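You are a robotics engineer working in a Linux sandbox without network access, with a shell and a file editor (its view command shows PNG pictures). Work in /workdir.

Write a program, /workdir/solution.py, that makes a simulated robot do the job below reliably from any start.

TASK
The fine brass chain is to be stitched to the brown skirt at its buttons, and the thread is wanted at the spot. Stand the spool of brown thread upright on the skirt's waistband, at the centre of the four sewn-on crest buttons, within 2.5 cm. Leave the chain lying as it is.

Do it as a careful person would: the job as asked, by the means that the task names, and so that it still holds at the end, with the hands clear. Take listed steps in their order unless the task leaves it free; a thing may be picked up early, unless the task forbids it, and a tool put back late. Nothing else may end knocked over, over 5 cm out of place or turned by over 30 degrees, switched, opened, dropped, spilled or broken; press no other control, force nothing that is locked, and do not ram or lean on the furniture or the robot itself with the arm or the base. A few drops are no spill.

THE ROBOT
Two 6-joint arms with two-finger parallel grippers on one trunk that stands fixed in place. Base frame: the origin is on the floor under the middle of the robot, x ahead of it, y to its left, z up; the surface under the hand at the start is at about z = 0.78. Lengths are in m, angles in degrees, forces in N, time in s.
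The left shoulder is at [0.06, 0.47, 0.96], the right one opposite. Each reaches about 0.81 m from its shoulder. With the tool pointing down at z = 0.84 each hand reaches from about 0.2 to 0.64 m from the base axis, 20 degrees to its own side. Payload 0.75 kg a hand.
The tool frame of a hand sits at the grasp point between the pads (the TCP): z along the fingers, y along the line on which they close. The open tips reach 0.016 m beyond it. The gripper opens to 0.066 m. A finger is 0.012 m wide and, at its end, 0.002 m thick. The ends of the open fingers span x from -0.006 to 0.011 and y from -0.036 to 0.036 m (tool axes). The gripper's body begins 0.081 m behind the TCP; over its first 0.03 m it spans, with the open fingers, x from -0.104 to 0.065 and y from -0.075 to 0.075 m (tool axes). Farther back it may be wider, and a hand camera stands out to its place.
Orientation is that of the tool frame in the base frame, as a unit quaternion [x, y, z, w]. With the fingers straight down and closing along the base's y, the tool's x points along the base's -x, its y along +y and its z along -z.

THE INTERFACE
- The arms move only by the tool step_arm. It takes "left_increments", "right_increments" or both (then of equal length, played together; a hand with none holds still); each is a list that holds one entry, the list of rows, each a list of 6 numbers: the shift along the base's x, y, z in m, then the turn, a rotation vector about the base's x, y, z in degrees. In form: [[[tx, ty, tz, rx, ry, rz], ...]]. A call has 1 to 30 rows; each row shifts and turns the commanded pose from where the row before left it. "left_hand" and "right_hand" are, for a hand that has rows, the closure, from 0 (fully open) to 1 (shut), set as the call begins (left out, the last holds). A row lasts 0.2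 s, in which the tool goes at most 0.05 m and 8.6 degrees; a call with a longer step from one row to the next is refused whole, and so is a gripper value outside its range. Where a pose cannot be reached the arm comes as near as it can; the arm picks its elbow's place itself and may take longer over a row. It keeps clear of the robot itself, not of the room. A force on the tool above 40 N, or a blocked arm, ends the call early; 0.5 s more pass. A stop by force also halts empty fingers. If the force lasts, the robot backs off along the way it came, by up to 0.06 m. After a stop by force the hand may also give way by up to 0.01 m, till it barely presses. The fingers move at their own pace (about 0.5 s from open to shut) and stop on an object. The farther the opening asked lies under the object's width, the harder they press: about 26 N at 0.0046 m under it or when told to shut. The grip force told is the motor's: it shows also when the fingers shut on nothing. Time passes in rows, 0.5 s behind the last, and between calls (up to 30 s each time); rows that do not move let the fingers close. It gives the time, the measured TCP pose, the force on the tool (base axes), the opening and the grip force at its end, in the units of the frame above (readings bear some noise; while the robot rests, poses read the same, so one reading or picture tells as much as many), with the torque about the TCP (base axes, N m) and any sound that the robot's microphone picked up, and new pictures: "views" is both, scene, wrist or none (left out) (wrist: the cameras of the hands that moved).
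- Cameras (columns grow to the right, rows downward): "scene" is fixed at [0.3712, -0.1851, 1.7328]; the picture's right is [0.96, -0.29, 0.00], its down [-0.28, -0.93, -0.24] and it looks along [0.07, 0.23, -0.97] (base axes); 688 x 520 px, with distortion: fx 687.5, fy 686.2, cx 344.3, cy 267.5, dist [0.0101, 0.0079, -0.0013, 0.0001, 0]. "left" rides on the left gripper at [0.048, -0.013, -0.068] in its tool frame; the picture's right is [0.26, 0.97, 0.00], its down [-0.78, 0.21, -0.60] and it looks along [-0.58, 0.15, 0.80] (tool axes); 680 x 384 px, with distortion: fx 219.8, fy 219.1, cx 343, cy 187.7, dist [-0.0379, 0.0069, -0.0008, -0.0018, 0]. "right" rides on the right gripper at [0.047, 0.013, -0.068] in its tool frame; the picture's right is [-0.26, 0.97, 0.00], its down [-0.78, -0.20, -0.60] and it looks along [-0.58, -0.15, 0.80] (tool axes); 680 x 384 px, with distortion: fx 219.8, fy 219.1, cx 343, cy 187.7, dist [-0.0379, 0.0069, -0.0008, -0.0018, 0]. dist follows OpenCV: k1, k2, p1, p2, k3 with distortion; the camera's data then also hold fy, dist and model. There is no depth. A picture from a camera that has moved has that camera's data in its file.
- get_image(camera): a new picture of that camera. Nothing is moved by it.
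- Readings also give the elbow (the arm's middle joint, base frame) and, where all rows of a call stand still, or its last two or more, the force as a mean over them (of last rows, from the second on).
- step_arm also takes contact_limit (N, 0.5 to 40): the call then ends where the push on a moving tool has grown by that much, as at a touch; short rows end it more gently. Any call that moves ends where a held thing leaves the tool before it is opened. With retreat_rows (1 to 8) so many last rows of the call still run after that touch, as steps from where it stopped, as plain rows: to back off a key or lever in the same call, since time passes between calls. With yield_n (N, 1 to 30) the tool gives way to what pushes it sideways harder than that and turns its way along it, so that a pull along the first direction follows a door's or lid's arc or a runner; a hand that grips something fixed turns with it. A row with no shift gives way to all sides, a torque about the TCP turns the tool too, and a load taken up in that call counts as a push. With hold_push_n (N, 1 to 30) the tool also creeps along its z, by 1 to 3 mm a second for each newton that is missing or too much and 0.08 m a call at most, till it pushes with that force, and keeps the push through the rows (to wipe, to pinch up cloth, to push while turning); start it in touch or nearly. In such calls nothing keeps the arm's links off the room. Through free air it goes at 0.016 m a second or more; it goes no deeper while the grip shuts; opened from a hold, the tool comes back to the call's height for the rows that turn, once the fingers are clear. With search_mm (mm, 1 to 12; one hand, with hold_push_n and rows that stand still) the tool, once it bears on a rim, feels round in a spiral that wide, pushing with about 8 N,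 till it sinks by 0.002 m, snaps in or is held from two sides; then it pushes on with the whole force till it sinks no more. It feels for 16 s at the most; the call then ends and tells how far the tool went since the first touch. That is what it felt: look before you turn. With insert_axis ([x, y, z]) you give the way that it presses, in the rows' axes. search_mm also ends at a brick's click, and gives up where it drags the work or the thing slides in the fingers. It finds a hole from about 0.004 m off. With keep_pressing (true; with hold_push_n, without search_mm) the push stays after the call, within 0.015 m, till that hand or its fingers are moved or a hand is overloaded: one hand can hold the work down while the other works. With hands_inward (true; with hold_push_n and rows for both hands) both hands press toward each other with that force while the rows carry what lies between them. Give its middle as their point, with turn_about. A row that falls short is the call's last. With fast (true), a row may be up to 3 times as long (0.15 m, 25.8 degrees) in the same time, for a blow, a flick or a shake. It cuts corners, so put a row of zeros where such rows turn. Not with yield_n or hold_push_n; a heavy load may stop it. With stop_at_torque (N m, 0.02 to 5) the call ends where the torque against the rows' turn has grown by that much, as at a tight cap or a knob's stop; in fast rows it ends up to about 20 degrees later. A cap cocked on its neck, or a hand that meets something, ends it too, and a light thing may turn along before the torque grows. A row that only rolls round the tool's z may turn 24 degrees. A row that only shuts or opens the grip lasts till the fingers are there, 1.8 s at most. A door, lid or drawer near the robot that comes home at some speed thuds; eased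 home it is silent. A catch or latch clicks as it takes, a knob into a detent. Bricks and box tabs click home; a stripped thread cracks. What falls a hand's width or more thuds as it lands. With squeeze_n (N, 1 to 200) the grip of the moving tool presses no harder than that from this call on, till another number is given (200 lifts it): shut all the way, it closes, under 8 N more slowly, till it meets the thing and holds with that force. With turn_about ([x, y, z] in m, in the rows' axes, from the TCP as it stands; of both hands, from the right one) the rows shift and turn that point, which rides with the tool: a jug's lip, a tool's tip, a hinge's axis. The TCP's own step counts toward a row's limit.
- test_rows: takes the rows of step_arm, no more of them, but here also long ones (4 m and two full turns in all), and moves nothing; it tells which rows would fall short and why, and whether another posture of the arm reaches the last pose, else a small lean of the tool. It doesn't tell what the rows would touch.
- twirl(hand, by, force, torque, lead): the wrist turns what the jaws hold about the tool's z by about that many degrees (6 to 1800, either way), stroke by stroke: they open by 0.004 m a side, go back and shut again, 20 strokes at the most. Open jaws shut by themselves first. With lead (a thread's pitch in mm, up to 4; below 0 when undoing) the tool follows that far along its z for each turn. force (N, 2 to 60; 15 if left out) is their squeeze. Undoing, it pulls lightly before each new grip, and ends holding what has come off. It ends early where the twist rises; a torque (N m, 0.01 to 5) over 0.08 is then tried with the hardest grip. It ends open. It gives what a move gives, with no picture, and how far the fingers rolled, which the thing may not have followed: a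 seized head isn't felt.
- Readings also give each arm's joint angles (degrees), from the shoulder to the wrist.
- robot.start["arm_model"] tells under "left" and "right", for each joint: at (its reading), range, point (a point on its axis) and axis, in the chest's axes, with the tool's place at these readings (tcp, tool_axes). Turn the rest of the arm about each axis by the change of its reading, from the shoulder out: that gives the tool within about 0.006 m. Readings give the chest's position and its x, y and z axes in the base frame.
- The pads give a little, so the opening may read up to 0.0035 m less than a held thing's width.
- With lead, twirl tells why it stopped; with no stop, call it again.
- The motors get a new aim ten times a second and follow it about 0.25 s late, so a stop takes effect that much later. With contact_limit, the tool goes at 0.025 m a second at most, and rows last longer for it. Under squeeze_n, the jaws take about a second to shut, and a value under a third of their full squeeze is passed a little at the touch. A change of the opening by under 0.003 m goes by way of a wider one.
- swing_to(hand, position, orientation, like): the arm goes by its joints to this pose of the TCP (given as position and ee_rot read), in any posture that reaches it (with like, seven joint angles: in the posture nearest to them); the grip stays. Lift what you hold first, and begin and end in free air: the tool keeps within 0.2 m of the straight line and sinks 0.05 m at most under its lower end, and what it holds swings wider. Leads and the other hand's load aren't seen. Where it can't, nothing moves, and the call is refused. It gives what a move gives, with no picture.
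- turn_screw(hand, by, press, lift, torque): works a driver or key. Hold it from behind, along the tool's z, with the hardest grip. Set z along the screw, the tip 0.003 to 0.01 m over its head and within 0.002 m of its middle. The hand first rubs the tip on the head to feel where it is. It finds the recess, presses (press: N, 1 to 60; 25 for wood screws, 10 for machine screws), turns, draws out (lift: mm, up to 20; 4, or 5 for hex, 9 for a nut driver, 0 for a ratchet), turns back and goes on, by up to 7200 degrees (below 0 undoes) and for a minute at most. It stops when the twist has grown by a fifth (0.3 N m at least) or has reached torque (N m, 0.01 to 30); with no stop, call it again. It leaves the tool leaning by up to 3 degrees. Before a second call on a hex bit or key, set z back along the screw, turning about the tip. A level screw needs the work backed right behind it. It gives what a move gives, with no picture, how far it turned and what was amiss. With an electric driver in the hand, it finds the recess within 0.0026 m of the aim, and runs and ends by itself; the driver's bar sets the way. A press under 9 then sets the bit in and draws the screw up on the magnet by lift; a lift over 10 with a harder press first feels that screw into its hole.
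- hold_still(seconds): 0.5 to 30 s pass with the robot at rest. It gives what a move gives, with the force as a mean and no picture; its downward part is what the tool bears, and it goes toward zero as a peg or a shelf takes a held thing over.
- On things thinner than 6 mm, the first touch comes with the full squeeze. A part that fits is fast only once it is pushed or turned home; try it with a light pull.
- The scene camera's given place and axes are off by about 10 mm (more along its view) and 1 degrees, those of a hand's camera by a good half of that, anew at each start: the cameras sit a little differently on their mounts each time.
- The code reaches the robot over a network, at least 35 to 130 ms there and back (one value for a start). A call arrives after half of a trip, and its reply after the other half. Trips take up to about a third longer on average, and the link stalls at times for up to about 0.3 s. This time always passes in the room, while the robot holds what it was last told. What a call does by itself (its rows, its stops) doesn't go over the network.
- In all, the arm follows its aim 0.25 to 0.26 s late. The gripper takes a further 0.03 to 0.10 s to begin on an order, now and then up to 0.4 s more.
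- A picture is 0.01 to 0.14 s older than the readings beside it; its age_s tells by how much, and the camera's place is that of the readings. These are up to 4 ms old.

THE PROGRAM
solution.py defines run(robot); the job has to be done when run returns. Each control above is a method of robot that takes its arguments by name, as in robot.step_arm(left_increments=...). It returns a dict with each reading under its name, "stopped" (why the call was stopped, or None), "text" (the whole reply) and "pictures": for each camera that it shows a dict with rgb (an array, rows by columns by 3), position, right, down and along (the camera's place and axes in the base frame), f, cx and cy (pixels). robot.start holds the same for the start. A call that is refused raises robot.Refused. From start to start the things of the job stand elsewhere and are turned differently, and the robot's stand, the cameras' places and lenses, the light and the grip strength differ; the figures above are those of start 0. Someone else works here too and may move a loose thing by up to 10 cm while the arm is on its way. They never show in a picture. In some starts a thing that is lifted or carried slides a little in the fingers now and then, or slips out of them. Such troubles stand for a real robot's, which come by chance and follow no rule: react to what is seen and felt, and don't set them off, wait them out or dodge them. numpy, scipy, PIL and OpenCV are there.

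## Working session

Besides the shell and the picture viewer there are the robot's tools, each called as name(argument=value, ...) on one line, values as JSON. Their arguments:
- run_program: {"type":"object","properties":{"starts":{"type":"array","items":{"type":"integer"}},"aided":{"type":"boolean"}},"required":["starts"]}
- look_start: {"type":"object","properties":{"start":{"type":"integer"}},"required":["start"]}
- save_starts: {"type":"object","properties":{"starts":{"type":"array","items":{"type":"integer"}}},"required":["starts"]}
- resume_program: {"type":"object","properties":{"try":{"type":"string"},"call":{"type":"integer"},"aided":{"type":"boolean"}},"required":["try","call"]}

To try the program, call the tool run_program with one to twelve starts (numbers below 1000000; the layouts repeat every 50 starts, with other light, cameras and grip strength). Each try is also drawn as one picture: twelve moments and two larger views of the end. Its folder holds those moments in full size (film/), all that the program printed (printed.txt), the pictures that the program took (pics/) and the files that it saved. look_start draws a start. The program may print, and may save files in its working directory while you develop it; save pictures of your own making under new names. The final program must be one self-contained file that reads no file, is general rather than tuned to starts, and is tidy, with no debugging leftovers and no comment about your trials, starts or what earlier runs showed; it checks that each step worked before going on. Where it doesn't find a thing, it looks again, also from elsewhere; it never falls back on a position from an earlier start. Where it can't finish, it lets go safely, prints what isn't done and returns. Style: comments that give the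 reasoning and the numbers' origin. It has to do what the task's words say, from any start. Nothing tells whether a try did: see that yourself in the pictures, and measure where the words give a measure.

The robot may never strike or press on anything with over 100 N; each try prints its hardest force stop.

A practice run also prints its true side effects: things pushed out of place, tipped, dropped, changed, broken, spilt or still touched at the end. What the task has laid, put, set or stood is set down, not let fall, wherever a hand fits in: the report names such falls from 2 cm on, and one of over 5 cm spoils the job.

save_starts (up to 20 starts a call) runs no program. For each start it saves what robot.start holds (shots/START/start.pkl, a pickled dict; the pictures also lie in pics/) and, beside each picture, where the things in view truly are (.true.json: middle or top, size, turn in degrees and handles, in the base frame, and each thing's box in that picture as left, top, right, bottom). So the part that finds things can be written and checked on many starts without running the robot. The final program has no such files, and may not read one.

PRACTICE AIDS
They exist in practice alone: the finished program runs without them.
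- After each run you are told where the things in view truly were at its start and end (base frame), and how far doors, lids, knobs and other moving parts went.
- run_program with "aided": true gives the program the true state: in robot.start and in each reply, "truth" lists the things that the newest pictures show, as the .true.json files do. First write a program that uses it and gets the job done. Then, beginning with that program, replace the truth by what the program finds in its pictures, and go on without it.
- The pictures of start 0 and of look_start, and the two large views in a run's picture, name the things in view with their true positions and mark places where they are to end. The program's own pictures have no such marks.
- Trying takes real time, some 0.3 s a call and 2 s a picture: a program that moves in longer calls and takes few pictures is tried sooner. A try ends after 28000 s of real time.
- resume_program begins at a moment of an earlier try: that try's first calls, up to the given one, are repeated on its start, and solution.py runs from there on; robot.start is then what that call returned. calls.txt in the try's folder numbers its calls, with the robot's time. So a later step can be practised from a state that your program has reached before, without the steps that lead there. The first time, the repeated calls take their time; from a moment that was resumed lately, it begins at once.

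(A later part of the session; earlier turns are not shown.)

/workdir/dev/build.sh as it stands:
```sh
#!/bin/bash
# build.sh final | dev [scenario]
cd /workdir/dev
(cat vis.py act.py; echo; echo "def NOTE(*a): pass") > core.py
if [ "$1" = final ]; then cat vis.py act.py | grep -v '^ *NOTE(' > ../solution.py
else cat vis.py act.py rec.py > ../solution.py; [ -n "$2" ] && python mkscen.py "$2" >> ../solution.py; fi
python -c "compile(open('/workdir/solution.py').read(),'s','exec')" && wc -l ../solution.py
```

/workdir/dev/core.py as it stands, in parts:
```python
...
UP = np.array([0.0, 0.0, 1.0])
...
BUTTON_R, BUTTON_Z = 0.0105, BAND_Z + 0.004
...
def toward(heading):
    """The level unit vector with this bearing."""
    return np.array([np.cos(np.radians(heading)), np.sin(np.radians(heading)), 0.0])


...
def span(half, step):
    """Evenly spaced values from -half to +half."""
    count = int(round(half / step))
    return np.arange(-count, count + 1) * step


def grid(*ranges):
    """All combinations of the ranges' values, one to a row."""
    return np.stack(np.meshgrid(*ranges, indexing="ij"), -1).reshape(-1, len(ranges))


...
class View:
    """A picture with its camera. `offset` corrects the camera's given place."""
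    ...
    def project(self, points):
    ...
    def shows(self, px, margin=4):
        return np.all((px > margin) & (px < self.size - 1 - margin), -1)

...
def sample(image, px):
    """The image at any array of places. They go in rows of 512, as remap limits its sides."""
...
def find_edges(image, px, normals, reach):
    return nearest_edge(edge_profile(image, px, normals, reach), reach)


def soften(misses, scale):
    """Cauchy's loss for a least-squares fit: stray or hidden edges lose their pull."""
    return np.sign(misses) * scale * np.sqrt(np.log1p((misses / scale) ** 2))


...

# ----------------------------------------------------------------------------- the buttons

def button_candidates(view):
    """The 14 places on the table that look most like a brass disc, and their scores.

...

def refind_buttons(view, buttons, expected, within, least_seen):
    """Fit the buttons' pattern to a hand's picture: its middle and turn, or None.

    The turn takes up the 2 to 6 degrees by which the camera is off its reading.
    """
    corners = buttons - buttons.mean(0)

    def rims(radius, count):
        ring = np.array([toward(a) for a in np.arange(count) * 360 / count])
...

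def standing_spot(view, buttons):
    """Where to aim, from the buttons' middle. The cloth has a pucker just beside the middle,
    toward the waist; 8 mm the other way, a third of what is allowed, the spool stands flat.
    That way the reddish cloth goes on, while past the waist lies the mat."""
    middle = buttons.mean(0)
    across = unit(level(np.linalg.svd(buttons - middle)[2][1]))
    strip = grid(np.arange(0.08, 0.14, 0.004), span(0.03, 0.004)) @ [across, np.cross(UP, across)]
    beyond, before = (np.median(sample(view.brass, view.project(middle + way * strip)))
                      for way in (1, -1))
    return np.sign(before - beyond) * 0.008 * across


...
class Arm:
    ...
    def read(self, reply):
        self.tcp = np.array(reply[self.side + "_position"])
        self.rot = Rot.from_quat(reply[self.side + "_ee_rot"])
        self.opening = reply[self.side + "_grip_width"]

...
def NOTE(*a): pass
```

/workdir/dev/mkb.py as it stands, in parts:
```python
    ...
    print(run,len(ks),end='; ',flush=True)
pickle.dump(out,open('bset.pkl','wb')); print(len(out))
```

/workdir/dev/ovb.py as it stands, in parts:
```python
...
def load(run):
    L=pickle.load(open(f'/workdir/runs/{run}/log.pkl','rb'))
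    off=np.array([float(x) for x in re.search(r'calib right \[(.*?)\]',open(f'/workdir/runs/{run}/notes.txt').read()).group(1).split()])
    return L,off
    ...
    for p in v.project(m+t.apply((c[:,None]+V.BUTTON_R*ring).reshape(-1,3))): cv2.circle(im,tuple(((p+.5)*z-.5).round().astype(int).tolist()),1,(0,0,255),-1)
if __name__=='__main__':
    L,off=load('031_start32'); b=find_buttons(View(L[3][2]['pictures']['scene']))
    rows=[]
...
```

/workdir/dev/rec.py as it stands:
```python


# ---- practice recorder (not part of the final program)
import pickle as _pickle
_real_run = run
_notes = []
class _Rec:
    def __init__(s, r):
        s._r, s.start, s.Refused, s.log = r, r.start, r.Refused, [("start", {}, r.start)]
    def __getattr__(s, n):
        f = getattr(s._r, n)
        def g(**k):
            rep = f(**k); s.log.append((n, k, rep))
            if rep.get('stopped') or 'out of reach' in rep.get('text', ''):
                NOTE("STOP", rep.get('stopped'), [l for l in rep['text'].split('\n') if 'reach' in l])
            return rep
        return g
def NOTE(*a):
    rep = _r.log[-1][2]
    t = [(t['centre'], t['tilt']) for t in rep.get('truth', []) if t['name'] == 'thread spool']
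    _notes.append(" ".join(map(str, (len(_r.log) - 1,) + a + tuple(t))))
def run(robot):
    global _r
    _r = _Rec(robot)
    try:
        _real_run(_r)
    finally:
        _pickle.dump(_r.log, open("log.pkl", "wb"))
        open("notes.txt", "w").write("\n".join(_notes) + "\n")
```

View /workdir/dev/z.png

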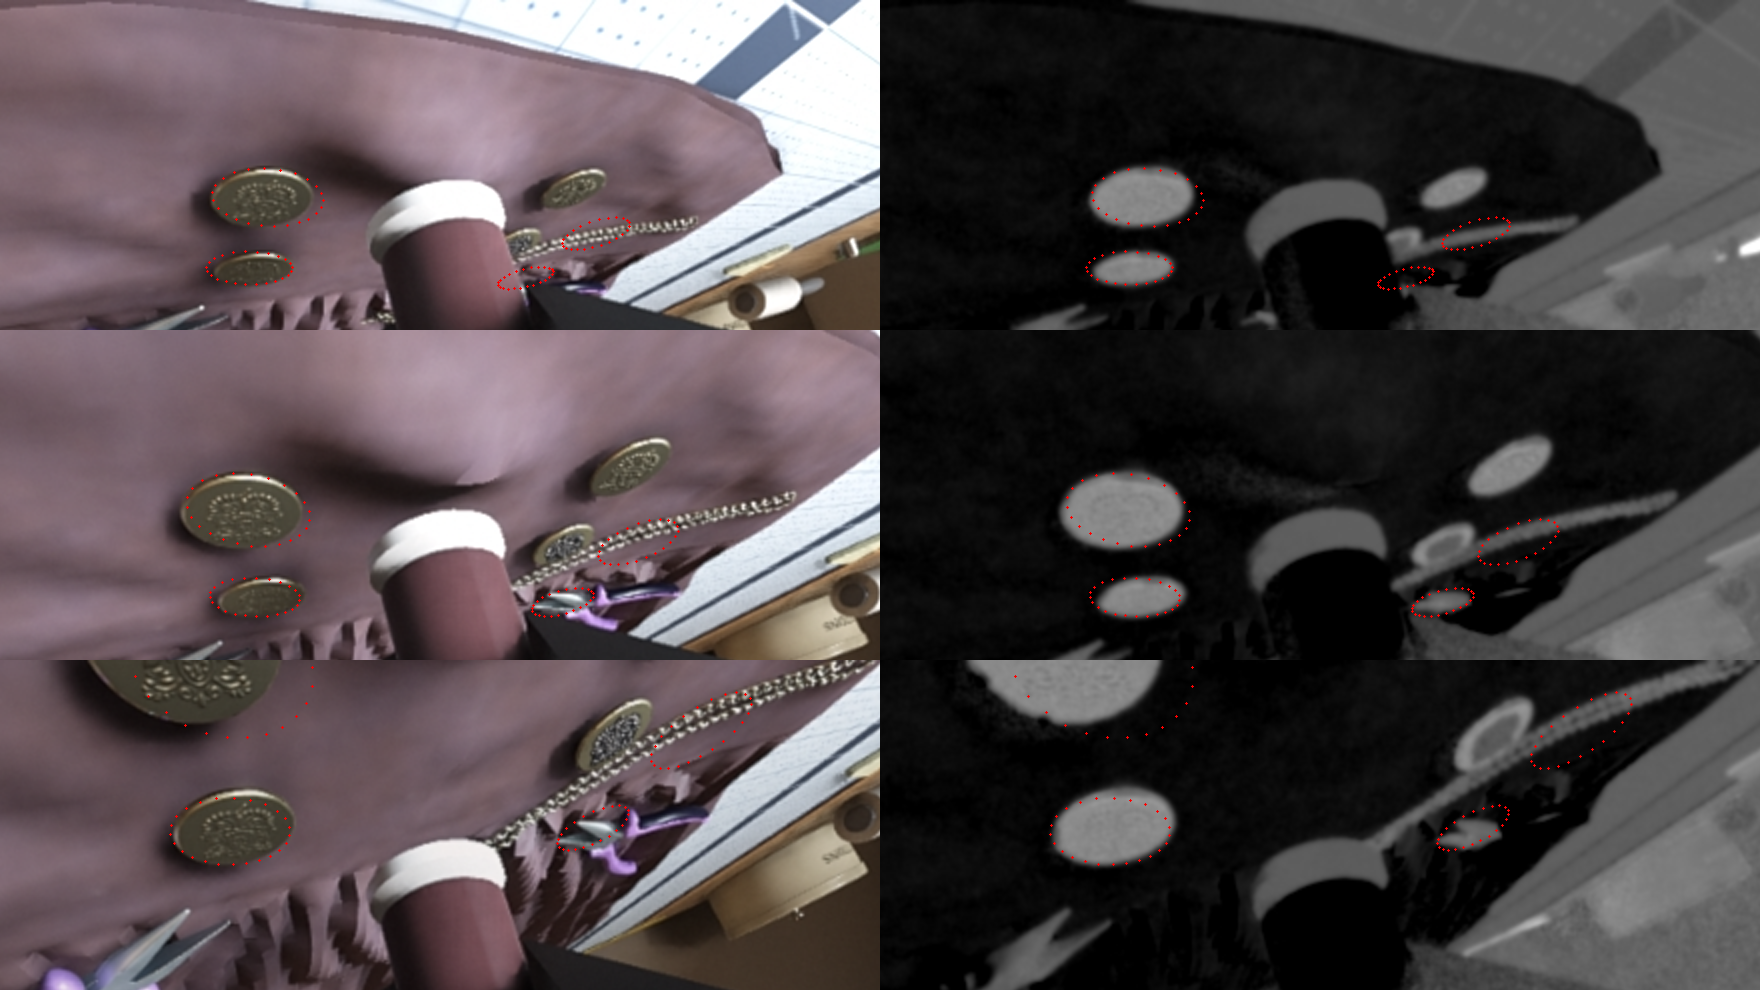

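```bash
cd /workdir/dev; cat > bt.py <<'E'
import pickle,numpy as np,time,sys
from multiprocessing import Pool
import core as V
from core import *
cv2.setNumThreads(1)
S=pickle.load(open('bset.pkl','rb'))

def refine(view,corners,middle,turn,sd=0.1):
    ring = np.array([toward(a) for a in range(0,360,15)])
    points=(corners[:, None] + BUTTON_R * ring).reshape(-1, 3); tangents=np.tile(np.cross(UP, ring), (4, 1))
    for reach, last in ((10, False), (7, False), (4, False), (3, False), (3, True)):
        px = view.project(middle + turn.apply(points))
        normals = view.normals(middle + turn.apply(points), turn.apply(tangents))
        inward = view.project(middle + turn.apply(np.repeat(corners, 24, 0))) - px
        normals *= np.sign((normals * inward).sum(1))[:, None]
        shift, rise = find_edges(view.brass, px, normals, reach)
        weight = np.clip(rise / 0.06, 0, 1) * view.shows(px)
        if last:
            return middle,turn,((abs(shift) < 2) & (weight > 0.5)).reshape(4, 24).mean(1)
        def misfit(x):
            tipped = Rot.from_rotvec(x[3:]) * turn
            moved = ((view.project(middle + x[:3] + tipped.apply(points)) - px) * normals).sum(1)
            return np.r_[soften((moved - shift) * weight, reach / 3), 2 * tipped.as_rotvec() / sd]
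        x = least_squares(misfit, np.zeros(6), x_scale=[1e-3] * 3 + [0.02] * 3, max_nfev=15).x
        middle, turn = middle + x[:3], Rot.from_rotvec(x[3:]) * turn

def wide(e):
    view=View(e['pic'],e['off']); b=e['b']; corners=b-b.mean(0); expected=b.mean(0)
    ring = np.array([toward(a) for a in range(0,360,45)])
    middles = expected + grid(span(0.06, 0.005), span(0.06, 0.005), span(0.035, 0.007))
    res=[]
    for tip in Rot.from_rotvec(grid(span(15, 5), span(10, 5), span(10, 5)), degrees=True):
        on, beside = (view.project(middles[:, None] + tip.apply((corners[:, None] + (BUTTON_R+dr) * ring).reshape(-1, 3))) for dr in (-0.005, 0.005))
        step = np.clip(sample(view.brass, on) - sample(view.brass, beside), -0.1, 0.12)
        sc=(step * view.shows(on)).mean(1); k=sc.argmax(); res.append((sc[k],middles[k],tip))
    res.sort(key=lambda r:-r[0])
    fits=[refine(view,corners,m,t) for _,m,t in res[:10]]
    m,t,ma=max(fits,key=lambda f:f[2].sum())
    return m,t.as_rotvec(degrees=True),ma
if __name__=='__main__':
    E=[e for e in S if e['run']=='031_start32'][:8]
    t=time.time()
    with Pool(2) as p:
        for e,(m,r,ma) in zip(E,p.map(wide,E,1)): print(e['run'],e['k'],((m-e['b'].mean(0))*1e3).round(),r.round(1),ma.round(2))
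    print(time.time()-t)
E
python bt.py
```

```text
031_start32 22 [-11.  26. -16.] [-8.  -1.3  8.1] [1.   1.   0.46 1.  ]
031_start32 24 [ -5.  22. -15.] [-9.  -1.6  6.9] [1.   1.   0.75 1.  ]
031_start32 29 [ 35.  16. -13.] [-12.    0.7   3.7] [1.   0.12 0.21 0.58]
031_start32 31 [ 17.  30. -25.] [-1.  -3.9 -3. ] [0.04 0.62 0.33 0.79]
031_start32 33 [ 12.  23. -19.] [-1.  -3.4 -5.9] [0.38 0.04 0.25 0.96]
031_start32 73 [ -7.  21. -16.] [-9.  -1.2  6.9] [1.   1.   0.75 0.83]
031_start32 75 [ 37.  24. -15.] [-10.    2.4  -9.8] [0.92 0.25 0.   0.5 ]
031_start32 77 [ 23.  32. -16.] [-9.7  1.6  6.3] [1.   0.12 0.46 0.58]
13.815286874771118
```

```bash
cd /workdir/dev; cp vis.py vis_v1.py; cp act.py act_v1.py; python - <<'E'
s=open('vis.py').read()
a=s.index('def refind_buttons'); b=s.index('def standing_spot')
new='''def rim_points(corners, radius, count):
    """Circles of `count` points about each corner, and the way inward at each point."""
    ring = np.array([toward(a) for a in np.arange(count) * 360 / count])
    return (corners[:, None] + radius * ring).reshape(-1, 3), np.tile(-ring, (len(corners), 1))


def fit_band(view, corners, middle, turn, usual_turn, turn_sd):
    """Draw the buttons' rims onto the edges near them. The turn, which two buttons do not
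    fix, keeps to the usual one within `turn_sd`."""
    points, inward = rim_points(corners, BUTTON_R, 24)
    for reach, last in ((10, False), (7, False), (4, False), (3, False), (3, True)):
        rims = middle + turn.apply(points)
        px = view.project(rims)
        normals = view.normals(rims, turn.apply(np.cross(UP, inward)))
        inside = view.project(rims + 0.001 * turn.apply(inward)) - px
        normals *= np.sign((normals * inside).sum(1))[:, None]
        shift, rise = find_edges(view.brass, px, normals, reach)
        weight = np.clip(rise / 0.06, 0, 1) * view.shows(px)
        if last:
            return Band(middle, turn, ((abs(shift) < 2) & (weight > 0.5)).reshape(4, 24).mean(1))

        def misfit(x):
            tipped = Rot.from_rotvec(x[3:]) * turn
            moved = ((view.project(middle + x[:3] + tipped.apply(points)) - px) * normals).sum(1)
            return np.r_[soften((moved - shift) * weight, reach / 3),
                         2 * (tipped * usual_turn.inv()).as_rotvec(degrees=True) / turn_sd]

        x = least_squares(misfit, np.zeros(6), x_scale=[1e-3] * 3 + [0.02] * 3, max_nfev=15).x
        middle, turn = middle + x[:3], Rot.from_rotvec(x[3:]) * turn


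def refind_buttons(view, buttons, expected, within, turn_within, least_seen):
    """Fit the buttons' pattern to a hand's picture, near the expected `Band`; or None.

    The search steps, 5 mm and 6 degrees, leave each rim between the two circles compared.
    """
    corners, rough = buttons - buttons.mean(0), []
    circles = np.array([rim_points(corners, BUTTON_R + dr, 8)[0] for dr in (-0.005, 0.005)])
    middles = expected.middle + grid(*(span(w, 0.005) for w in (within, within, within / 2)))
    for turn in Rot.from_rotvec(grid(*[span(turn_within, 6)] * 3), degrees=True) * expected.turn:
        on, beside = (view.project(middles[:, None] + turn.apply(c)) for c in circles)
        step = np.clip(sample(view.brass, on) - sample(view.brass, beside), -0.1, 0.12)
        scores = (step * view.shows(on)).mean(1)
        rough.append((scores.max(), middles[np.argmax(scores)], turn))
    fits = [fit_band(view, corners, middle, turn, expected.turn, turn_within / 2)
            for _, middle, turn in sorted(rough, key=lambda found: -found[0])[:8]]
    best = max(fits, key=lambda fit: fit.matches.sum())
    NOTE("buttons", best.matches.round(2), best.middle.round(4), best.turn.as_rotvec(degrees=True).round(1))
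    return best if (best.matches > 0.7).sum() >= least_seen else None


'''
s=s[:a]+new+s[b:]
s=s.replace('''# ----------------------------------------------------------------------------- the buttons
''','''# ----------------------------------------------------------------------------- the buttons

Band = namedtuple("Band", "middle turn matches")
''')
open('vis.py','w').write(s)
E
./build.sh dev; cat > bt2.py <<'E'
import pickle,numpy as np,time,sys,itertools
from multiprocessing import Pool
import core as V
from core import *
cv2.setNumThreads(1)
S=pickle.load(open('bset.pkl','rb'))
def seq(E):
    out=[];prev=None;lastk=-99
    for e in E:
        v=View(e['pic'],e['off']);b=e['b'];t=time.process_time()
        first=prev is None or e['k']-lastk>12
        if first: f=refind_buttons(v,b,Band(b.mean(0),Rot.identity(),None),0.055,12,0)
        else: f=refind_buttons(v,b,prev,0.02,6,0)
        if (f.matches>0.7).sum()>=(3 if first else 2): prev=f
        elif first: prev=None
        lastk=e['k']
        out.append((e['run'],e['k'],first,f,b,time.process_time()-t))
    return out
if __name__=='__main__':
    G=[list(g) for _,g in itertools.groupby(S,key=lambda e:e['run'])]
    if len(sys.argv)>1: G=[g for g in G if any(a in g[0]['run'] for a in sys.argv[1:])]
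    with Pool(2) as p: R=sum(p.map(seq,G,1),[])
    pickle.dump(R,open('bres.pkl','wb'))
    for run,k,first,f,b,t in R:
        print(run[4:] if first else '   ',k,*((f.middle-b.mean(0))*1e3).round().astype(int),'|',*f.turn.as_rotvec(degrees=True).round().astype(int),'|',*(f.matches*100).round().astype(int),end='\n' if 0 else ' ;; ' )
        if first: print(f'{t:.1f}s')
E
time python bt2.py | sed 's/ ;; start/\nstart/g' | awk 'BEGIN{ORS=""} /^start/{print "\n"} {print}' | sed 's/  */ /g'
```

```text
1113 ../solution.py

start20 102 -10 11 -6 | -5 -1 4 | 100 100 38 92 ;; 2.3s 104 -6 8 -6 | -4 -2 5 | 12 100 71 88 ;; 106 -8 9 -6 | -5 -1 4 | 54 100 67 67
start21 112 19 -19 6 | 0 -4 0 | 75 100 62 79 ;; 2.3s 114 20 -20 4 | 1 -4 2 | 25 100 62 88 ;; 116 20 -20 4 | 2 -4 3 | 33 83 50 92
start22 62 -12 -1 -3 | -4 -3 5 | 88 100 42 96 ;; 2.3s 64 -9 -5 -3 | -3 -2 6 | 38 100 54 88 ;; 66 -10 -4 -3 | -4 -2 6 | 54 100 54 79
start23 58 1 5 -1 | 0 0 -1 | 88 100 75 88 ;; 2.3s 60 2 6 -2 | 0 0 0 | 29 100 75 75 ;; 62 2 6 -1 | 0 1 0 | 54 100 67 79
start24 108 -5 22 -4 | -1 -1 1 | 67 100 42 71 ;; 2.3s
start24 110 -5 21 -4 | -1 -2 1 | 0 100 46 67 ;; 2.4s
start24 112 -4 19 -4 | 1 -1 3 | 17 62 54 100 ;; 2.4s
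start25 48 6 -13 2 | -2 -4 2 | 71 100 42 83 ;; 2.4s 50 7 -15 1 | -2 -4 1 | 0 100 58 50 ;; 52 6 -15 1 | -2 -3 2 | 54 100 38 62
start26 37 8 8 -3 | -4 -1 1 | 79 100 71 83 ;; 2.4s 39 9 7 -3 | -3 -1 2 | 8 96 54 75 ;; 41 8 9 -4 | -4 -1 1 | 75 100 50 71
start27 37 4 13 -4 | 0 2 0 | 75 100 0 58 ;; 2.4s
start27 39 7 9 -5 | 4 4 5 | 0 46 71 100 ;; 2.4s
start27 41 5 12 -4 | 1 -1 0 | 0 96 50 58 ;; 2.4s
start51 37 13 -2 -3 | 1 1 -3 | 92 100 21 88 ;; 2.3s 39 12 -1 -2 | 2 0 -2 | 0 100 50 79
start26 39 6 10 -4 | -5 -3 -3 | 100 96 42 71 ;; 2.2s 41 9 8 -3 | -5 -3 -1 | 0 100 46 46 ;; 43 9 8 -4 | -3 -4 0 | 21 100 38 67
start27 119 5 10 -5 | 0 1 0 | 46 100 62 67 ;; 2.2s
start27 121 6 9 -6 | 1 -1 0 | 0 88 50 46 ;; 2.4s
start27 123 6 8 -5 | 2 1 2 | 12 67 62 71 ;; 2.5s
start28 140 12 5 4 | -1 -3 1 | 83 100 58 92 ;; 2.2s 142 12 3 2 | 0 -3 1 | 42 100 75 92 ;; 144 11 4 2 | -1 -3 1 | 54 100 42 88
start50 22 4 -12 -1 | 2 2 -3 | 100 100 54 100 ;; 2.3s 24 4 -10 0 | 3 1 -2 | 0 100 71 100 ;; 26 4 -10 1 | 2 3 -3 | 50 100 67 67
start52 20 -5 -5 -6 | 0 3 -2 | 100 100 42 92 ;; 2.3s 22 -3 -5 -5 | 1 3 0 | 21 100 54 75
start54 20 -12 -4 -3 | -3 -1 0 | 100 100 71 83 ;; 2.3s 22 -11 -7 -2 | -2 -1 2 | 12 100 54 38 ;; 24 -12 -6 -3 | -2 -1 1 | 21 100 46 46
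start55 20 5 2 -3 | 1 1 -1 | 67 100 67 83 ;; 2.4s
start55 22 5 2 -2 | 0 3 0 | 50 79 54 58 ;; 2.5s
start56 21 -11 6 -4 | -3 -2 3 | 100 100 54 75 ;; 2.3s 23 -8 3 -4 | -2 -2 4 | 12 92 62 100 ;; 25 -8 3 -4 | -2 -2 4 | 12 100 58 100
start57 32 4 -14 -8 | 2 5 -4 | 100 100 46 83 ;; 2.3s 34 6 -13 -6 | 4 4 -2 | 4 100 62 92 ;; 36 7 -13 -5 | 4 4 -2 | 12 100 62 88
start58 22 -9 -25 -5 | 1 2 -3 | 46 100 33 83 ;; 2.4s
start58 24 -10 -21 -3 | 3 2 0 | 21 75 62 83 ;; 2.4s
start58 26 -10 -22 -3 | 3 2 0 | 25 75 62 79 ;; 2.4s
start60 22 -22 10 -3 | -1 0 -2 | 92 100 62 79 ;; 2.2s 24 -21 10 -3 | -1 1 -2 | 42 100 50 62
start59 30 -1 -14 -2 | 2 1 -1 | 79 100 62 100 ;; 2.2s 32 -1 -13 -1 | 2 1 0 | 33 96 67 100 ;; 34 -1 -14 -1 | 2 2 0 | 50 100 79 83
start61 21 14 -20 4 | 2 0 -3 | 96 100 38 100 ;; 2.2s 23 13 -17 5 | 2 1 -2 | 46 100 71 71 ;; 25 12 -17 5 | 2 1 -2 | 71 100 71 71
start62 20 15 10 1 | 1 -1 0 | 79 100 83 96 ;; 2.2s 22 15 10 0 | 1 -3 0 | 0 100 83 92 ;; 24 16 9 0 | 1 -1 1 | 29 67 75 100
start63 20 -18 -2 1 | 3 3 -5 | 67 100 29 75 ;; 2.2s
start63 22 -18 -1 2 | 4 1 -4 | 0 96 46 71 ;; 2.3s
start63 24 -17 -1 2 | 4 1 -4 | 0 88 58 71 ;; 2.4s
start64 20 -18 25 -2 | -3 -4 2 | 83 100 67 83 ;; 2.2s 22 -16 25 -2 | -4 -3 2 | 71 100 62 71
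start65 22 0 -24 -9 | -8 -4 3 | 75 92 4 46 ;; 2.3s
start65 24 -6 -22 -2 | -1 -2 2 | 0 100 50 96 ;; 2.4s
start65 26 -7 -20 -2 | -3 0 0 | 62 96 54 67 ;; 2.4s
start66 31 6 4 0 | -2 0 1 | 100 100 46 75 ;; 2.3s 33 7 4 -2 | -1 -3 2 | 0 100 58 75 ;; 35 7 4 -2 | -1 -3 2 | 0 100 58 83
start67 20 -3 2 -1 | 0 -1 0 | 88 100 38 92 ;; 2.2s 22 -2 4 -1 | 1 0 0 | 42 100 58 88 ;; 24 -2 4 -1 | 0 0 0 | 62 100 75 83
start68 21 3 -4 -5 | 1 1 -1 | 62 92 58 88 ;; 2.3s
start68 23 4 -5 -5 | 3 2 1 | 29 71 67 75 ;; 2.4s
start68 25 3 -4 -3 | 1 2 -1 | 33 92 42 62 ;; 2.3s
start69 22 5 -18 4 | 2 -2 -2 | 62 100 42 83 ;; 2.2s
start69 24 4 -16 4 | 2 -1 -2 | 46 100 42 62 ;; 2.4s
start69 26 4 -17 4 | 2 -1 -2 | 71 100 29 67 ;; 2.4s
start70 39 -34 1 -6 | -5 -1 3 | 96 100 79 83 ;; 2.1s 41 -29 -2 -6 | -4 -2 4 | 0 100 67 79 ;; 43 -30 -1 -6 | -5 -1 3 | 42 100 67 58
start71 22 7 -11 5 | -2 -2 0 | 100 100 79 71 ;; 2.2s 24 8 -10 4 | 0 -3 2 | 0 100 62 62 ;; 26 8 -10 4 | -1 -2 2 | 12 100 54 58
start72 29 -6 -11 -3 | -4 -3 5 | 96 100 75 92 ;; 2.2s 31 -3 -14 -3 | -3 -2 5 | 58 100 79 88 ;; 33 -4 -13 -3 | -4 -2 5 | 71 100 79 67
start73 20 0 9 0 | 0 0 -2 | 96 100 38 83 ;; 2.2s 22 1 9 -1 | 0 -1 -1 | 0 100 46 79 ;; 24 1 9 -1 | 1 0 0 | 17 88 67 83
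start74 40 13 -10 -2 | -2 0 0 | 100 100 62 79 ;; 2.2s 42 15 -11 -2 | 0 -1 1 | 0 100 79 42 ;; 44 16 -12 -3 | 0 -1 2 | 17 100 62 100
start75 20 6 2 1 | -2 -4 2 | 71 100 88 100 ;; 2.2s 22 7 2 1 | -2 -3 2 | 29 100 62 88 ;; 24 7 1 0 | -1 -3 3 | 42 100 62 100
start76 20 18 12 -4 | -3 -2 3 | 79 100 71 83 ;; 2.2s 22 21 10 -3 | -3 -1 3 | 54 79 54 58 ;; 24 20 11 -4 | -3 -2 3 | 50 100 46 67
start77 21 -13 -9 -4 | 0 2 -1 | 100 100 33 88 ;; 2.2s 23 -12 -10 -3 | 1 1 0 | 0 100 67 96 ;; 25 -12 -10 -3 | 1 1 0 | 0 100 62 83
start78 20 14 16 2 | -2 -3 0 | 100 100 38 100 ;; 2.2s 22 17 16 1 | 0 -3 1 | 0 100 88 100 ;; 24 16 16 1 | -1 -4 1 | 38 100 83 96
start79 20 16 5 7 | 2 -2 1 | 96 100 88 100 ;; 2.2s 22 15 5 6 | 2 -2 1 | 92 100 75 83 ;; 24 15 5 6 | 2 -2 1 | 92 100 79 92
start0 46 25 -18 -1 | 1 2 -4 | 83 100 21 75 ;; 2.2s 48 25 -16 0 | 1 1 -3 | 0 100 46 75 ;; 50 26 -17 0 | 1 3 -2 | 29 100 29 62
start1 39 -2 -3 -1 | 2 2 -3 | 100 100 71 88 ;; 2.3s 41 -2 -2 -1 | 3 1 -2 | 29 100 58 100 ;; 43 -2 -2 -1 | 2 2 -3 | 83 100 50 71
start2 40 2 -24 -6 | 0 4 -2 | 100 100 62 75 ;; 2.2s 42 4 -25 -5 | 1 3 0 | 4 100 58 83 ;; 44 5 -25 -5 | 2 2 1 | 12 100 58 71
start1 115 0 -3 -2 | 2 1 -2 | 100 100 75 100 ;; 2.2s 117 -1 -1 -1 | 2 2 -1 | 62 100 54 92
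start0 49 23 -19 0 | 0 3 -3 | 92 100 33 71 ;; 2.3s 51 24 -16 0 | 1 1 -3 | 0 100 54 62 ;; 53 25 -17 0 | 0 4 -3 | 42 100 54 46
start2 160 3 -24 -6 | 0 3 0 | 96 100 33 92 ;; 2.2s 162 4 -24 -5 | 1 3 0 | 4 100 50 92 ;; 164 4 -24 -4 | 1 4 0 | 46 100 62 75
start3 155 29 5 -3 | 0 0 2 | 79 100 88 92 ;; 2.2s 157 31 3 -3 | 1 0 3 | 33 100 71 96 ;; 159 31 3 -3 | 0 0 2 | 50 100 50 79
start32 22 -11 26 -16 | -8 -1 8 | 100 100 46 100 ;; 2.0s 24 -5 22 -15 | -9 -2 7 | 100 100 75 100 ;; 29 2 11 -13 | -9 -4 7 | 0 100 96 0 ;; 31 22 29 -17 | -10 1 6 | 100 8 46 54 ;; 33 -10 25 -16 | -9 -1 8 | 42 100 62 0
start32 73 -7 21 -16 | -9 -1 7 | 100 100 75 88 ;; 2.0s 75 21 29 -16 | -10 0 11 | 100 0 42 4 ;; 77 -10 27 -16 | -9 -1 8 | 33 100 58 0
start32 113 -10 23 -17 | -9 0 7 | 100 100 71 96 ;; 2.0s 115 -2 19 -13 | -10 -1 6 | 100 100 67 67 ;; 117 -10 30 -13 | -8 -1 8 | 100 100 0 100 ;; 121 0 14 -14 | -8 -3 7 | 0 100 96 54 ;; 123 -3 13 -17 | -8 -3 7 | 0 100 96 38 ;; 125 -12 25 -18 | -8 0 8 | 38 92 62 33 ;; 127 23 29 -17 | -10 1 7 | 100 4 38 58 ;; 129 21 30 -18 | -9 1 11 | 100 4 62 17 ;; 131 -10 25 -18 | -8 -1 8 | 0 96 67 0 ;; 133 -11 27 -18 | -8 0 8 | 46 83 58 25 ;; 
real	1m32.786s
user	2m47.562s
sys	0m8.005s
```

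```bash
cd /workdir/dev; cat > mv.py <<'E'
# per move with a held spool near the band: radial command, z command, lag before, z change
import pickle,re,glob,os,numpy as np,sys
rows=[]
for d in sorted(glob.glob('/workdir/runs/*/')):
    run=os.path.basename(d[:-1])
    if int(run[:3])<int(sys.argv[1]) or not os.path.exists(d+'log.pkl'): continue
    L=pickle.load(open(d+'log.pkl','rb'))
    aim=np.array(L[0][2]['right_position']);tcp=aim.copy();w=0.066;lastr=0
    for k,(n,a,r) in enumerate(L[1:],1):
        if 'right_position' not in r: continue
        new=np.array(r['right_position'])
        if n=='step_arm' and 'right_increments' in a:
            m=np.array(a['right_increments'][0]).sum(0)
            out=tcp-[0.06,-0.47,0];out[2]=0;R=np.linalg.norm(out);out/=R
            if 0.008<w<0.03 and np.linalg.norm(m[:2])>0.002:
                rows.append((run,k,R,m[:3]@out*1e3,np.linalg.norm(m[:2])*1e3,m[2]*1e3,(aim[2]-tcp[2])*1e3,(new[2]-tcp[2])*1e3,(aim[2]+m[2]-new[2])*1e3,np.linalg.norm(m[3:])))
            aim=aim+m[:3]
            if r.get('stopped'): aim=new.copy()
        tcp=new;w=r['right_grip_width']
pickle.dump(rows,open('mv.pkl','wb'))
E
python mv.py 15; python - <<'E'
import pickle,numpy as np
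R=pickle.load(open('/workdir/dev/mv.pkl','rb'))
print(len(R))
print('run k R radial horiz dzcmd lag0 dz lag1 turn')
for r in R:
    if r[3]<-1.5 and r[2]>0.6: print(r[0],r[1],round(r[2],2),*[int(round(x)) for x in r[3:]])
A=np.array([r[2:] for r in R]); m=(A[:,0]>0.6)&(A[:,1]>8)
print('outward lag1',np.percentile(A[m,6],[0,10,50,90,100]).round())
m=(A[:,0]<0.6)&(A[:,1]<-8); print('inward near: lag1',np.percentile(A[m,6],[0,10,50,90,100]).round(),'dz',np.percentile(A[m,5],[0,10,50,90,100]).round(),m.sum())
m=(A[:,0]<0.6)&(A[:,1]>8); print('outward near: lag1',np.percentile(A[m,6],[0,10,50,90,100]).round(),'dz',np.percentile(A[m,5],[0,10,50,90,100]).round(),m.sum())
E
```

```text
308
run k R radial horiz dzcmd lag0 dz lag1 turn
015_start22 18 0.62 -24 53 -1 2 -24 25 4
015_start24 104 0.65 -23 87 -15 29 -7 22 2
015_start24 105 0.64 -12 87 -4 22 -2 20 7
015_start24 111 0.69 -3 3 -11 3 -5 -3 0
015_start25 17 0.63 -5 82 -15 30 5 9 8
015_start25 47 0.7 -48 52 -19 38 -9 28 9
017_start26 38 0.66 -8 15 -17 35 -12 29 4
017_start27 49 0.69 -75 84 -16 32 -8 24 19
017_start27 50 0.61 -73 84 -4 24 1 19 20
017_start28 136 0.68 -26 89 -18 37 -11 30 4
017_start28 137 0.66 -15 89 -3 30 -2 28 7
017_start28 138 0.65 -3 89 -1 28 -1 28 12
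018_start50 18 0.7 -29 81 -18 35 -9 27 7
018_start50 19 0.68 -21 81 -4 27 -4 27 2
018_start50 20 0.66 -12 81 0 27 1 26 4
018_start50 21 0.66 -2 81 -1 26 0 25 9
018_start50 25 0.7 -5 5 -21 2 -16 -3 0
018_start54 23 0.71 -2 4 -9 4 -5 0 0
025_start62 17 0.63 -16 98 -14 29 -6 21 8
025_start65 19 0.62 -9 100 -13 27 4 9 8
025_start65 25 0.7 -8 8 -3 5 -15 17 0
026_start69 19 0.61 -3 87 -14 29 6 9 9
026_start71 19 0.63 -11 87 -16 31 -1 16 6
026_start72 25 0.6 -9 83 -12 24 0 12 8
026_start73 23 0.69 -2 2 -10 5 -4 -1 0
026_start74 35 0.72 -36 81 -19 39 -10 30 6
026_start74 36 0.69 -29 81 -4 30 -3 28 5
026_start74 37 0.67 -20 81 -1 28 1 27 1
026_start74 38 0.66 -10 81 -1 27 0 26 5
026_start74 43 0.7 -7 7 -21 3 -14 -4 0
026_start75 17 0.63 -14 97 -15 31 -4 20 9
026_start77 17 0.61 -10 79 -12 24 1 11 5
026_start79 17 0.61 -6 90 -15 29 1 14 9
027_start0 23 0.7 -36 96 -17 35 -12 29 9
027_start0 24 0.68 -24 96 -3 29 1 26 2
027_start0 25 0.66 -11 96 -2 26 0 24 8
027_start1 38 0.68 -4 4 -18 36 -4 22 1
027_start3 24 0.65 -58 81 -16 33 -8 24 9
028_start0 17 0.7 -33 99 -18 35 -10 27 9
028_start0 18 0.67 -20 99 -4 27 -2 26 4
028_start0 19 0.66 -6 99 -1 26 -3 28 10
028_start0 58 0.68 -236 236 84 18 102 1 42
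028_start1 41 0.73 -74 91 -20 40 -8 28 25
028_start1 42 0.66 -70 91 -6 28 -1 23 26
029_start0 23 0.7 -34 99 -18 36 -12 30 9
029_start0 24 0.68 -21 99 -3 30 0 27 4
029_start0 25 0.66 -8 99 -1 27 0 26 9
029_start0 48 0.67 -16 56 -16 31 -9 25 8
029_start2 163 0.7 -3 4 -11 -1 -7 -6 0
029_start3 151 0.63 -19 86 -14 28 -3 17 4
029_start3 152 0.63 -8 86 -5 17 -8 20 9
031_start32 30 0.7 -8 18 -4 5 -21 22 10
031_start32 72 0.7 -41 46 -18 37 -9 28 9
031_start32 112 0.69 -33 40 -18 36 -9 27 14
031_start32 116 0.68 -28 37 -3 5 -23 26 11
031_start32 124 0.69 -4 4 3 6 -13 22 11
031_start32 130 0.71 -2 4 -8 6 -5 3 0
031_start32 132 0.71 -2 7 -1 3 -5 7 0
outward lag1 [-1.  2.  4.  6.  8.]
inward near: lag1 [-10.  -9.  12.  19.  23.] dz [-13.  -4.   2.  75.  79.] 22
outward near: lag1 [-14.  -1.   1.   4.   7.] dz [-80. -13.  -1.  10.  12.] 82
```

```bash
cd /workdir/dev; python - <<'E'
s=open('vis.py').read()
a=s.index('def rim_points'); b=s.index('def standing_spot')
new='''def rim_points(corners, radius, count):
    """Circles of `count` points about each corner, and the way inward at each point."""
    ring = np.array([toward(a) for a in np.arange(count) * 360 / count])
    return (corners[:, None] + radius * ring).reshape(-1, 3), np.tile(-ring, (len(corners), 1))


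def fit_band(view, corners, middle, turn, usual_turn, turn_sd):
    """Draw the buttons' rims onto the edges near them. The turn, which two buttons alone do
    not fix, keeps to the usual one within `turn_sd`."""
    points, inward = rim_points(corners, BUTTON_R, 24)
    for reach, last in ((10, False), (7, False), (4, False), (3, False), (3, True)):
        rims = middle + turn.apply(points)
        px = view.project(rims)
        normals = view.normals(rims, turn.apply(np.cross(UP, inward)))
        inside = view.project(rims + 0.001 * turn.apply(inward)) - px
        normals *= np.sign((normals * inside).sum(1))[:, None]
        shift, rise = find_edges(view.brass, px, normals, reach)
        weight = np.clip(rise / 0.06, 0, 1) * view.shows(px)
        if last:
            found = (abs(shift) < 2) & (weight > 0.5)
            return Band(middle, turn, found.sum() / 24, (view.shows(px) & ~found).sum() / 24)

        def misfit(x):
            tipped = Rot.from_rotvec(x[3:]) * turn
            moved = ((view.project(middle + x[:3] + tipped.apply(points)) - px) * normals).sum(1)
            return np.r_[soften((moved - shift) * weight, reach / 3),
                         2 * (tipped * usual_turn.inv()).as_rotvec(degrees=True) / turn_sd]

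        x = least_squares(misfit, np.zeros(6), x_scale=[1e-3] * 3 + [0.02] * 3, max_nfev=15).x
        middle, turn = middle + x[:3], Rot.from_rotvec(x[3:]) * turn


def refind_buttons(view, buttons, expected, within, turn_within, least_found):
    """The buttons' pattern in a hand's picture, near the expected place and turn, or None.

    Steps of 5 mm and 6 degrees leave each rim between the two circles that are compared.
    A bit of chain or the pliers' tip can pass for half a rim, so the eight best places are all
    fitted and weighed. A missing rim counts a third against, as the hand may be hiding it.
    """
    corners, rough = buttons - buttons.mean(0), []
    circles = [rim_points(corners, BUTTON_R + dr, 8)[0] for dr in (-0.005, 0.005)]
    middles = expected.middle + grid(*(span(w, 0.005) for w in (within, within, within / 2)))
    for turn in Rot.from_rotvec(grid(*[span(turn_within, 6)] * 3), degrees=True) * expected.turn:
        on, beside = (view.project(middles[:, None] + turn.apply(points)) for points in circles)
        step = np.clip(sample(view.brass, on) - sample(view.brass, beside), -0.1, 0.12)
        scores = (step * view.shows(on)).mean(1)
        rough.append((scores.max(), middles[np.argmax(scores)], turn))
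    fits = [fit_band(view, corners, middle, turn, expected.turn, turn_within / 2)
            for _, middle, turn in sorted(rough, key=lambda place: -place[0])[:8]]
    best = max(fits, key=lambda fit: fit.found - fit.missing / 3)
    NOTE("buttons", round(best.found, 2), round(best.missing, 2), best.middle.round(4), best.turn.as_rotvec(degrees=True).round(1))
    return best if best.found >= least_found else None


'''
s=s[:a]+new+s[b:]
s=s.replace('''
Band = namedtuple("Band", "middle turn matches")
''','''# In a hand's picture the band has the middle of its four buttons and a turn, which is mostly the
# camera's error. `found` and `missing` count the buttons' rims in view, in whole rims.

Band = namedtuple("Band", "middle turn found missing", defaults=(Rot.identity(), 0, 0))
''')
open('vis.py','w').write(s)
E
./build.sh dev; cat > bt2.py <<'E'
import pickle,numpy as np,time,sys,itertools
from multiprocessing import Pool
import core as V
from core import *
cv2.setNumThreads(1)
S=pickle.load(open('bset.pkl','rb'))
def seq(E):
    out=[];prev=None;lastk=-99
    for e in E:
        v=View(e['pic'],e['off']);b=e['b'];t=time.process_time()
        first=prev is None or e['k']-lastk>12
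        if first: f=refind_buttons(v,b,Band(b.mean(0)),0.055,12,0)
        else: f=refind_buttons(v,b,prev,0.015,6,0)
        if f.found>=(2.4 if first else 1.4): prev=f
        elif first: prev=None
        lastk=e['k']
        out.append((e['run'],e['k'],first,f,b,time.process_time()-t))
    return out
if __name__=='__main__':
    G=[list(g) for _,g in itertools.groupby(S,key=lambda e:e['run'])]
    if len(sys.argv)>1: G=[g for g in G if any(a in g[0]['run'] for a in sys.argv[1:])]
    with Pool(2) as p: R=sum(p.map(seq,G,1),[])
    pickle.dump(R,open('bres.pkl','wb'))
    for run,k,first,f,b,t in R:
        print('\n'+run[9:]+':' if first else '',k,*((f.middle-b.mean(0))*1e3).round().astype(int),'|',*f.turn.as_rotvec(degrees=True).round().astype(int),'|',f'{f.found:.1f}-{f.missing:.1f}',end=' ;')
E
time python bt2.py
```

```text
1118 ../solution.py

20: 102 -10 11 -6 | -5 -1 4 | 3.3-0.7 ; 104 -6 8 -6 | -4 -2 5 | 2.7-0.6 ; 106 -8 9 -6 | -5 -1 4 | 2.9-0.7 ;
21: 112 19 -19 6 | 0 -4 0 | 3.2-0.8 ; 114 20 -20 4 | 1 -4 2 | 2.8-0.6 ; 116 20 -20 4 | 2 -4 3 | 2.6-1.0 ;
22: 62 -12 -1 -3 | -4 -3 5 | 3.2-0.8 ; 64 -9 -5 -3 | -3 -2 6 | 2.8-0.6 ; 66 -10 -4 -3 | -4 -2 6 | 2.9-0.7 ;
23: 58 1 5 -1 | 0 0 -1 | 3.5-0.5 ; 60 2 6 -2 | 0 0 0 | 2.8-0.5 ; 62 2 6 -1 | 0 1 0 | 3.0-0.6 ;
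24: 108 -5 22 -4 | -1 -1 1 | 2.8-1.2 ; 110 -5 21 -4 | -1 -2 1 | 2.1-0.9 ; 112 -4 19 -4 | 1 -1 3 | 2.2-1.0 ;
25: 48 6 -13 2 | -2 -4 2 | 3.0-1.0 ; 50 7 -15 1 | -2 -4 1 | 2.1-0.7 ; 52 6 -15 1 | -2 -3 2 | 2.5-1.0 ;
26: 37 7 8 -3 | -4 -1 1 | 3.3-0.7 ; 39 9 7 -3 | -3 -1 2 | 2.3-1.1 ; 41 8 9 -4 | -4 -1 1 | 3.0-1.0 ;
27: 37 4 13 -4 | 0 2 0 | 2.3-1.7 ;
27: 39 7 9 -5 | 4 4 5 | 2.2-0.6 ;
27: 41 5 12 -4 | 1 -1 0 | 2.0-1.0 ;
51: 37 13 -2 -3 | 1 1 -3 | 3.0-1.0 ; 39 12 -1 -2 | 2 0 -2 | 2.3-0.7 ;
26: 39 6 10 -4 | -5 -3 -3 | 3.1-0.9 ; 41 9 8 -3 | -5 -3 -1 | 1.9-0.8 ; 43 8 9 -3 | -4 -4 -1 | 2.2-1.2 ;
27: 119 5 10 -5 | 0 1 0 | 2.8-1.1 ; 121 5 10 -4 | 0 1 -1 | 1.9-0.8 ; 123 6 8 -5 | 2 1 2 | 2.1-1.1 ;
28: 140 12 5 4 | -1 -3 1 | 3.3-0.7 ; 142 12 3 2 | 0 -3 1 | 3.1-0.4 ; 144 11 4 2 | -1 -3 1 | 2.8-1.0 ;
50: 22 4 -12 -1 | 2 2 -3 | 3.5-0.5 ; 24 4 -10 0 | 3 1 -2 | 2.7-0.3 ; 26 4 -10 1 | 2 3 -3 | 2.8-0.7 ;
52: 20 -5 -5 -6 | 0 3 -2 | 3.3-0.7 ; 22 -3 -5 -5 | 1 3 0 | 2.5-0.8 ;
54: 20 -12 -4 -3 | -3 -1 0 | 3.5-0.5 ; 22 -11 -7 -2 | -2 -1 2 | 2.0-0.7 ; 24 -12 -7 -3 | -1 -1 2 | 2.1-0.8 ;
55: 20 5 2 -3 | 1 1 -1 | 3.2-0.8 ; 22 5 2 -2 | 0 3 0 | 2.3-1.2 ;
56: 21 -11 6 -4 | -3 -2 3 | 3.3-0.7 ; 23 -8 3 -4 | -2 -2 4 | 2.7-0.5 ; 25 -8 3 -4 | -2 -2 4 | 2.7-0.6 ;
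57: 32 4 -14 -8 | 2 5 -4 | 3.3-0.7 ; 34 6 -13 -6 | 4 4 -2 | 2.6-0.5 ; 36 7 -13 -5 | 4 4 -2 | 2.6-0.5 ;
58: 22 -9 -25 -5 | 1 2 -3 | 2.6-1.2 ; 24 -10 -21 -3 | 3 2 -1 | 2.4-1.0 ; 26 -10 -22 -3 | 3 2 0 | 2.5-1.0 ;
60: 22 -22 10 -3 | -1 0 -2 | 3.3-0.7 ; 24 -21 10 -3 | -1 1 -2 | 2.5-0.9 ;
59: 30 -1 -14 -2 | 2 1 -1 | 3.4-0.6 ; 32 -1 -13 -1 | 2 1 0 | 3.0-0.4 ; 34 -1 -14 -1 | 2 2 0 | 3.2-0.4 ;
61: 21 14 -20 4 | 2 0 -3 | 3.3-0.7 ; 23 13 -17 5 | 2 1 -2 | 2.9-0.6 ; 25 12 -17 5 | 2 1 -2 | 3.1-0.6 ;
62: 20 15 10 1 | 1 -1 0 | 3.6-0.4 ; 22 15 10 0 | 1 -3 0 | 2.8-0.2 ; 24 16 9 0 | 1 -1 1 | 2.7-0.7 ;
63: 20 -18 -2 1 | 3 3 -5 | 2.7-1.3 ; 22 -18 0 3 | 3 2 -5 | 2.1-0.9 ; 24 -17 -1 2 | 4 1 -4 | 2.2-0.8 ;
64: 20 -18 25 -2 | -3 -4 2 | 3.3-0.7 ; 22 -16 25 -2 | -4 -3 2 | 3.0-0.8 ;
65: 22 0 -24 -9 | -8 -4 3 | 2.2-1.8 ;
65: 24 -6 -22 -2 | -1 -2 2 | 2.5-0.5 ; 26 -7 -20 -2 | -3 -1 0 | 2.8-0.8 ;
66: 31 6 4 0 | -2 0 1 | 3.2-0.8 ; 33 7 4 -2 | -1 -3 2 | 2.3-0.7 ; 35 7 4 -2 | -1 -3 2 | 2.4-0.8 ;
67: 20 -3 2 -1 | 0 -1 0 | 3.2-0.8 ; 22 -2 4 -1 | 1 0 0 | 2.9-0.5 ; 24 -2 4 -1 | 0 0 0 | 3.2-0.5 ;
68: 21 3 -4 -5 | 1 1 -1 | 3.0-1.0 ; 23 3 -4 -4 | 1 3 -1 | 2.3-1.2 ; 25 3 -4 -3 | 1 2 -1 | 2.2-1.6 ;
69: 22 5 -18 4 | 2 -2 -2 | 2.9-1.1 ; 24 4 -16 4 | 2 -1 -2 | 2.5-1.2 ; 26 4 -17 4 | 2 -1 -2 | 2.7-1.3 ;
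70: 39 -34 1 -6 | -5 -1 3 | 3.6-0.4 ; 41 -29 -2 -6 | -4 -2 4 | 2.5-0.6 ; 43 -30 -1 -6 | -5 -1 3 | 2.7-0.8 ;
71: 22 7 -11 5 | -2 -2 0 | 3.5-0.5 ; 24 8 -10 4 | 0 -3 2 | 2.2-0.7 ; 26 9 -10 4 | 0 -4 3 | 2.5-0.9 ;
72: 29 -6 -11 -3 | -4 -3 5 | 3.6-0.4 ; 31 -3 -14 -3 | -3 -2 5 | 3.2-0.3 ; 33 -4 -13 -3 | -4 -2 5 | 3.2-0.6 ;
73: 20 0 9 0 | 0 0 -2 | 3.2-0.8 ; 22 1 9 -1 | 0 -1 -1 | 2.2-0.8 ; 24 1 9 -1 | 1 0 0 | 2.5-0.7 ;
74: 40 13 -10 -2 | -2 0 0 | 3.4-0.6 ; 42 15 -11 -2 | 0 -1 1 | 2.2-0.4 ; 44 16 -12 -3 | 0 -1 2 | 2.8-0.5 ;
75: 20 6 2 1 | -2 -4 2 | 3.6-0.4 ; 22 7 2 1 | -2 -3 2 | 2.8-0.6 ; 24 7 1 0 | -1 -3 3 | 3.0-0.5 ;
76: 20 18 12 -4 | -3 -2 3 | 3.3-0.7 ; 22 21 10 -3 | -3 -1 3 | 2.5-1.1 ; 24 20 11 -4 | -3 -2 3 | 2.6-1.3 ;
77: 21 -13 -9 -4 | 0 2 -1 | 3.2-0.8 ; 23 -12 -10 -3 | 1 1 0 | 2.6-0.4 ; 25 -12 -10 -3 | 1 1 0 | 2.5-0.5 ;
78: 20 14 16 2 | -2 -3 0 | 3.4-0.6 ; 22 17 16 1 | 0 -3 1 | 2.9-0.1 ; 24 16 16 1 | -1 -4 1 | 3.2-0.2 ;
79: 20 16 5 7 | 2 -2 1 | 3.8-0.2 ; 22 15 5 6 | 2 -2 1 | 3.5-0.5 ; 24 15 5 6 | 2 -2 1 | 3.6-0.4 ;
0: 46 25 -18 -1 | 1 2 -4 | 2.8-1.2 ; 48 25 -16 0 | 1 1 -3 | 2.2-0.8 ; 50 26 -17 0 | 1 3 -2 | 2.2-1.1 ;
1: 39 -2 -3 -1 | 2 2 -3 | 3.6-0.4 ; 41 -2 -2 -1 | 3 1 -2 | 2.9-0.6 ; 43 -2 -2 -1 | 2 2 -3 | 3.0-0.8 ;
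2: 40 2 -24 -6 | 0 4 -2 | 3.4-0.6 ; 42 4 -25 -5 | 1 3 0 | 2.5-0.7 ; 44 5 -25 -5 | 2 2 1 | 2.4-0.9 ;
1: 115 0 -3 -2 | 2 1 -2 | 3.8-0.2 ; 117 -1 -1 -1 | 2 2 -1 | 3.1-0.6 ;
0: 49 23 -19 0 | 0 3 -3 | 3.0-1.0 ; 51 24 -16 0 | 1 1 -3 | 2.2-0.8 ; 53 25 -17 0 | 0 3 -2 | 2.5-1.0 ;
2: 160 3 -24 -6 | 0 3 0 | 3.2-0.8 ; 162 4 -24 -5 | 1 3 0 | 2.5-0.6 ; 164 4 -24 -4 | 1 4 0 | 2.8-0.6 ;
3: 155 29 5 -3 | 0 0 2 | 3.6-0.4 ; 157 31 3 -3 | 1 0 3 | 3.0-0.4 ; 159 31 3 -3 | 0 0 2 | 2.8-0.8 ;
32: 22 -11 26 -16 | -8 -1 8 | 3.5-0.5 ; 24 -5 22 -15 | -9 -2 7 | 3.8-0.2 ; 29 2 11 -13 | -9 -4 7 | 2.0-0.0 ; 31 -11 25 -17 | -9 -1 8 | 2.0-0.4 ; 33 -10 25 -16 | -9 -1 8 | 2.0-0.4 ;
32: 73 -7 21 -16 | -9 -1 7 | 3.6-0.4 ; 75 -8 23 -15 | -8 -1 7 | 1.4-0.2 ; 77 -10 27 -16 | -9 -1 8 | 1.9-0.4 ;
32: 113 -10 23 -17 | -9 0 7 | 3.7-0.3 ; 115 -2 19 -13 | -10 -1 6 | 3.3-0.7 ; 117 -10 30 -13 | -8 -1 8 | 3.0-1.0 ; 121 0 14 -14 | -8 -3 7 | 2.5-0.0 ; 123 -3 13 -17 | -8 -3 7 | 2.3-0.0 ; 125 -12 25 -18 | -8 0 8 | 2.2-0.5 ; 127 -10 24 -17 | -8 -2 8 | 1.7-0.3 ; 129 -9 24 -18 | -8 -2 8 | 1.6-0.4 ; 131 -10 25 -18 | -8 -1 8 | 1.6-0.4 ; 133 -11 27 -18 | -8 0 8 | 2.1-0.8 ;
real	1m24.976s
user	2m32.725s
sys	0m6.105s
```

```bash
cd /workdir/dev; cat > ovb2.py <<'E'
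import pickle,sys,numpy as np,cv2
from core import *
S={(e['run'],e['k']):e for e in pickle.load(open('bset.pkl','rb'))}
R={(r[0],r[1]):r for r in pickle.load(open('bres.pkl','rb'))}
ims=[]
for a in sys.argv[1:]:
    run,k=a.split(':');e=S[run,int(k)];f=R[run,int(k)][3];v=View(e['pic'],e['off']);b=e['b']
    im=cv2.resize(e['pic']['rgb'][...,::-1],None,fx=2,fy=2,interpolation=cv2.INTER_CUBIC)
    for p in v.project(f.middle+f.turn.apply(rim_points(b-b.mean(0),BUTTON_R,24)[0])): cv2.circle(im,tuple(((p+.5)*2-.5).round().astype(int).tolist()),1,(0,0,255),-1)
    im=im[0:380,220:1100].copy(); cv2.putText(im,a,(5,20),0,.6,(0,255,255),2); ims.append(im)
while len(ims)%2: ims.append(ims[0]*0)
cv2.imwrite('z.png',np.vstack([np.hstack(ims[i:i+2]) for i in range(0,len(ims),2)]))
E
python ovb2.py 016_start27:37 025_start65:22 018_start58:22 025_start63:20 031_start32:31 031_start32:75
```

```text
(no output)
```

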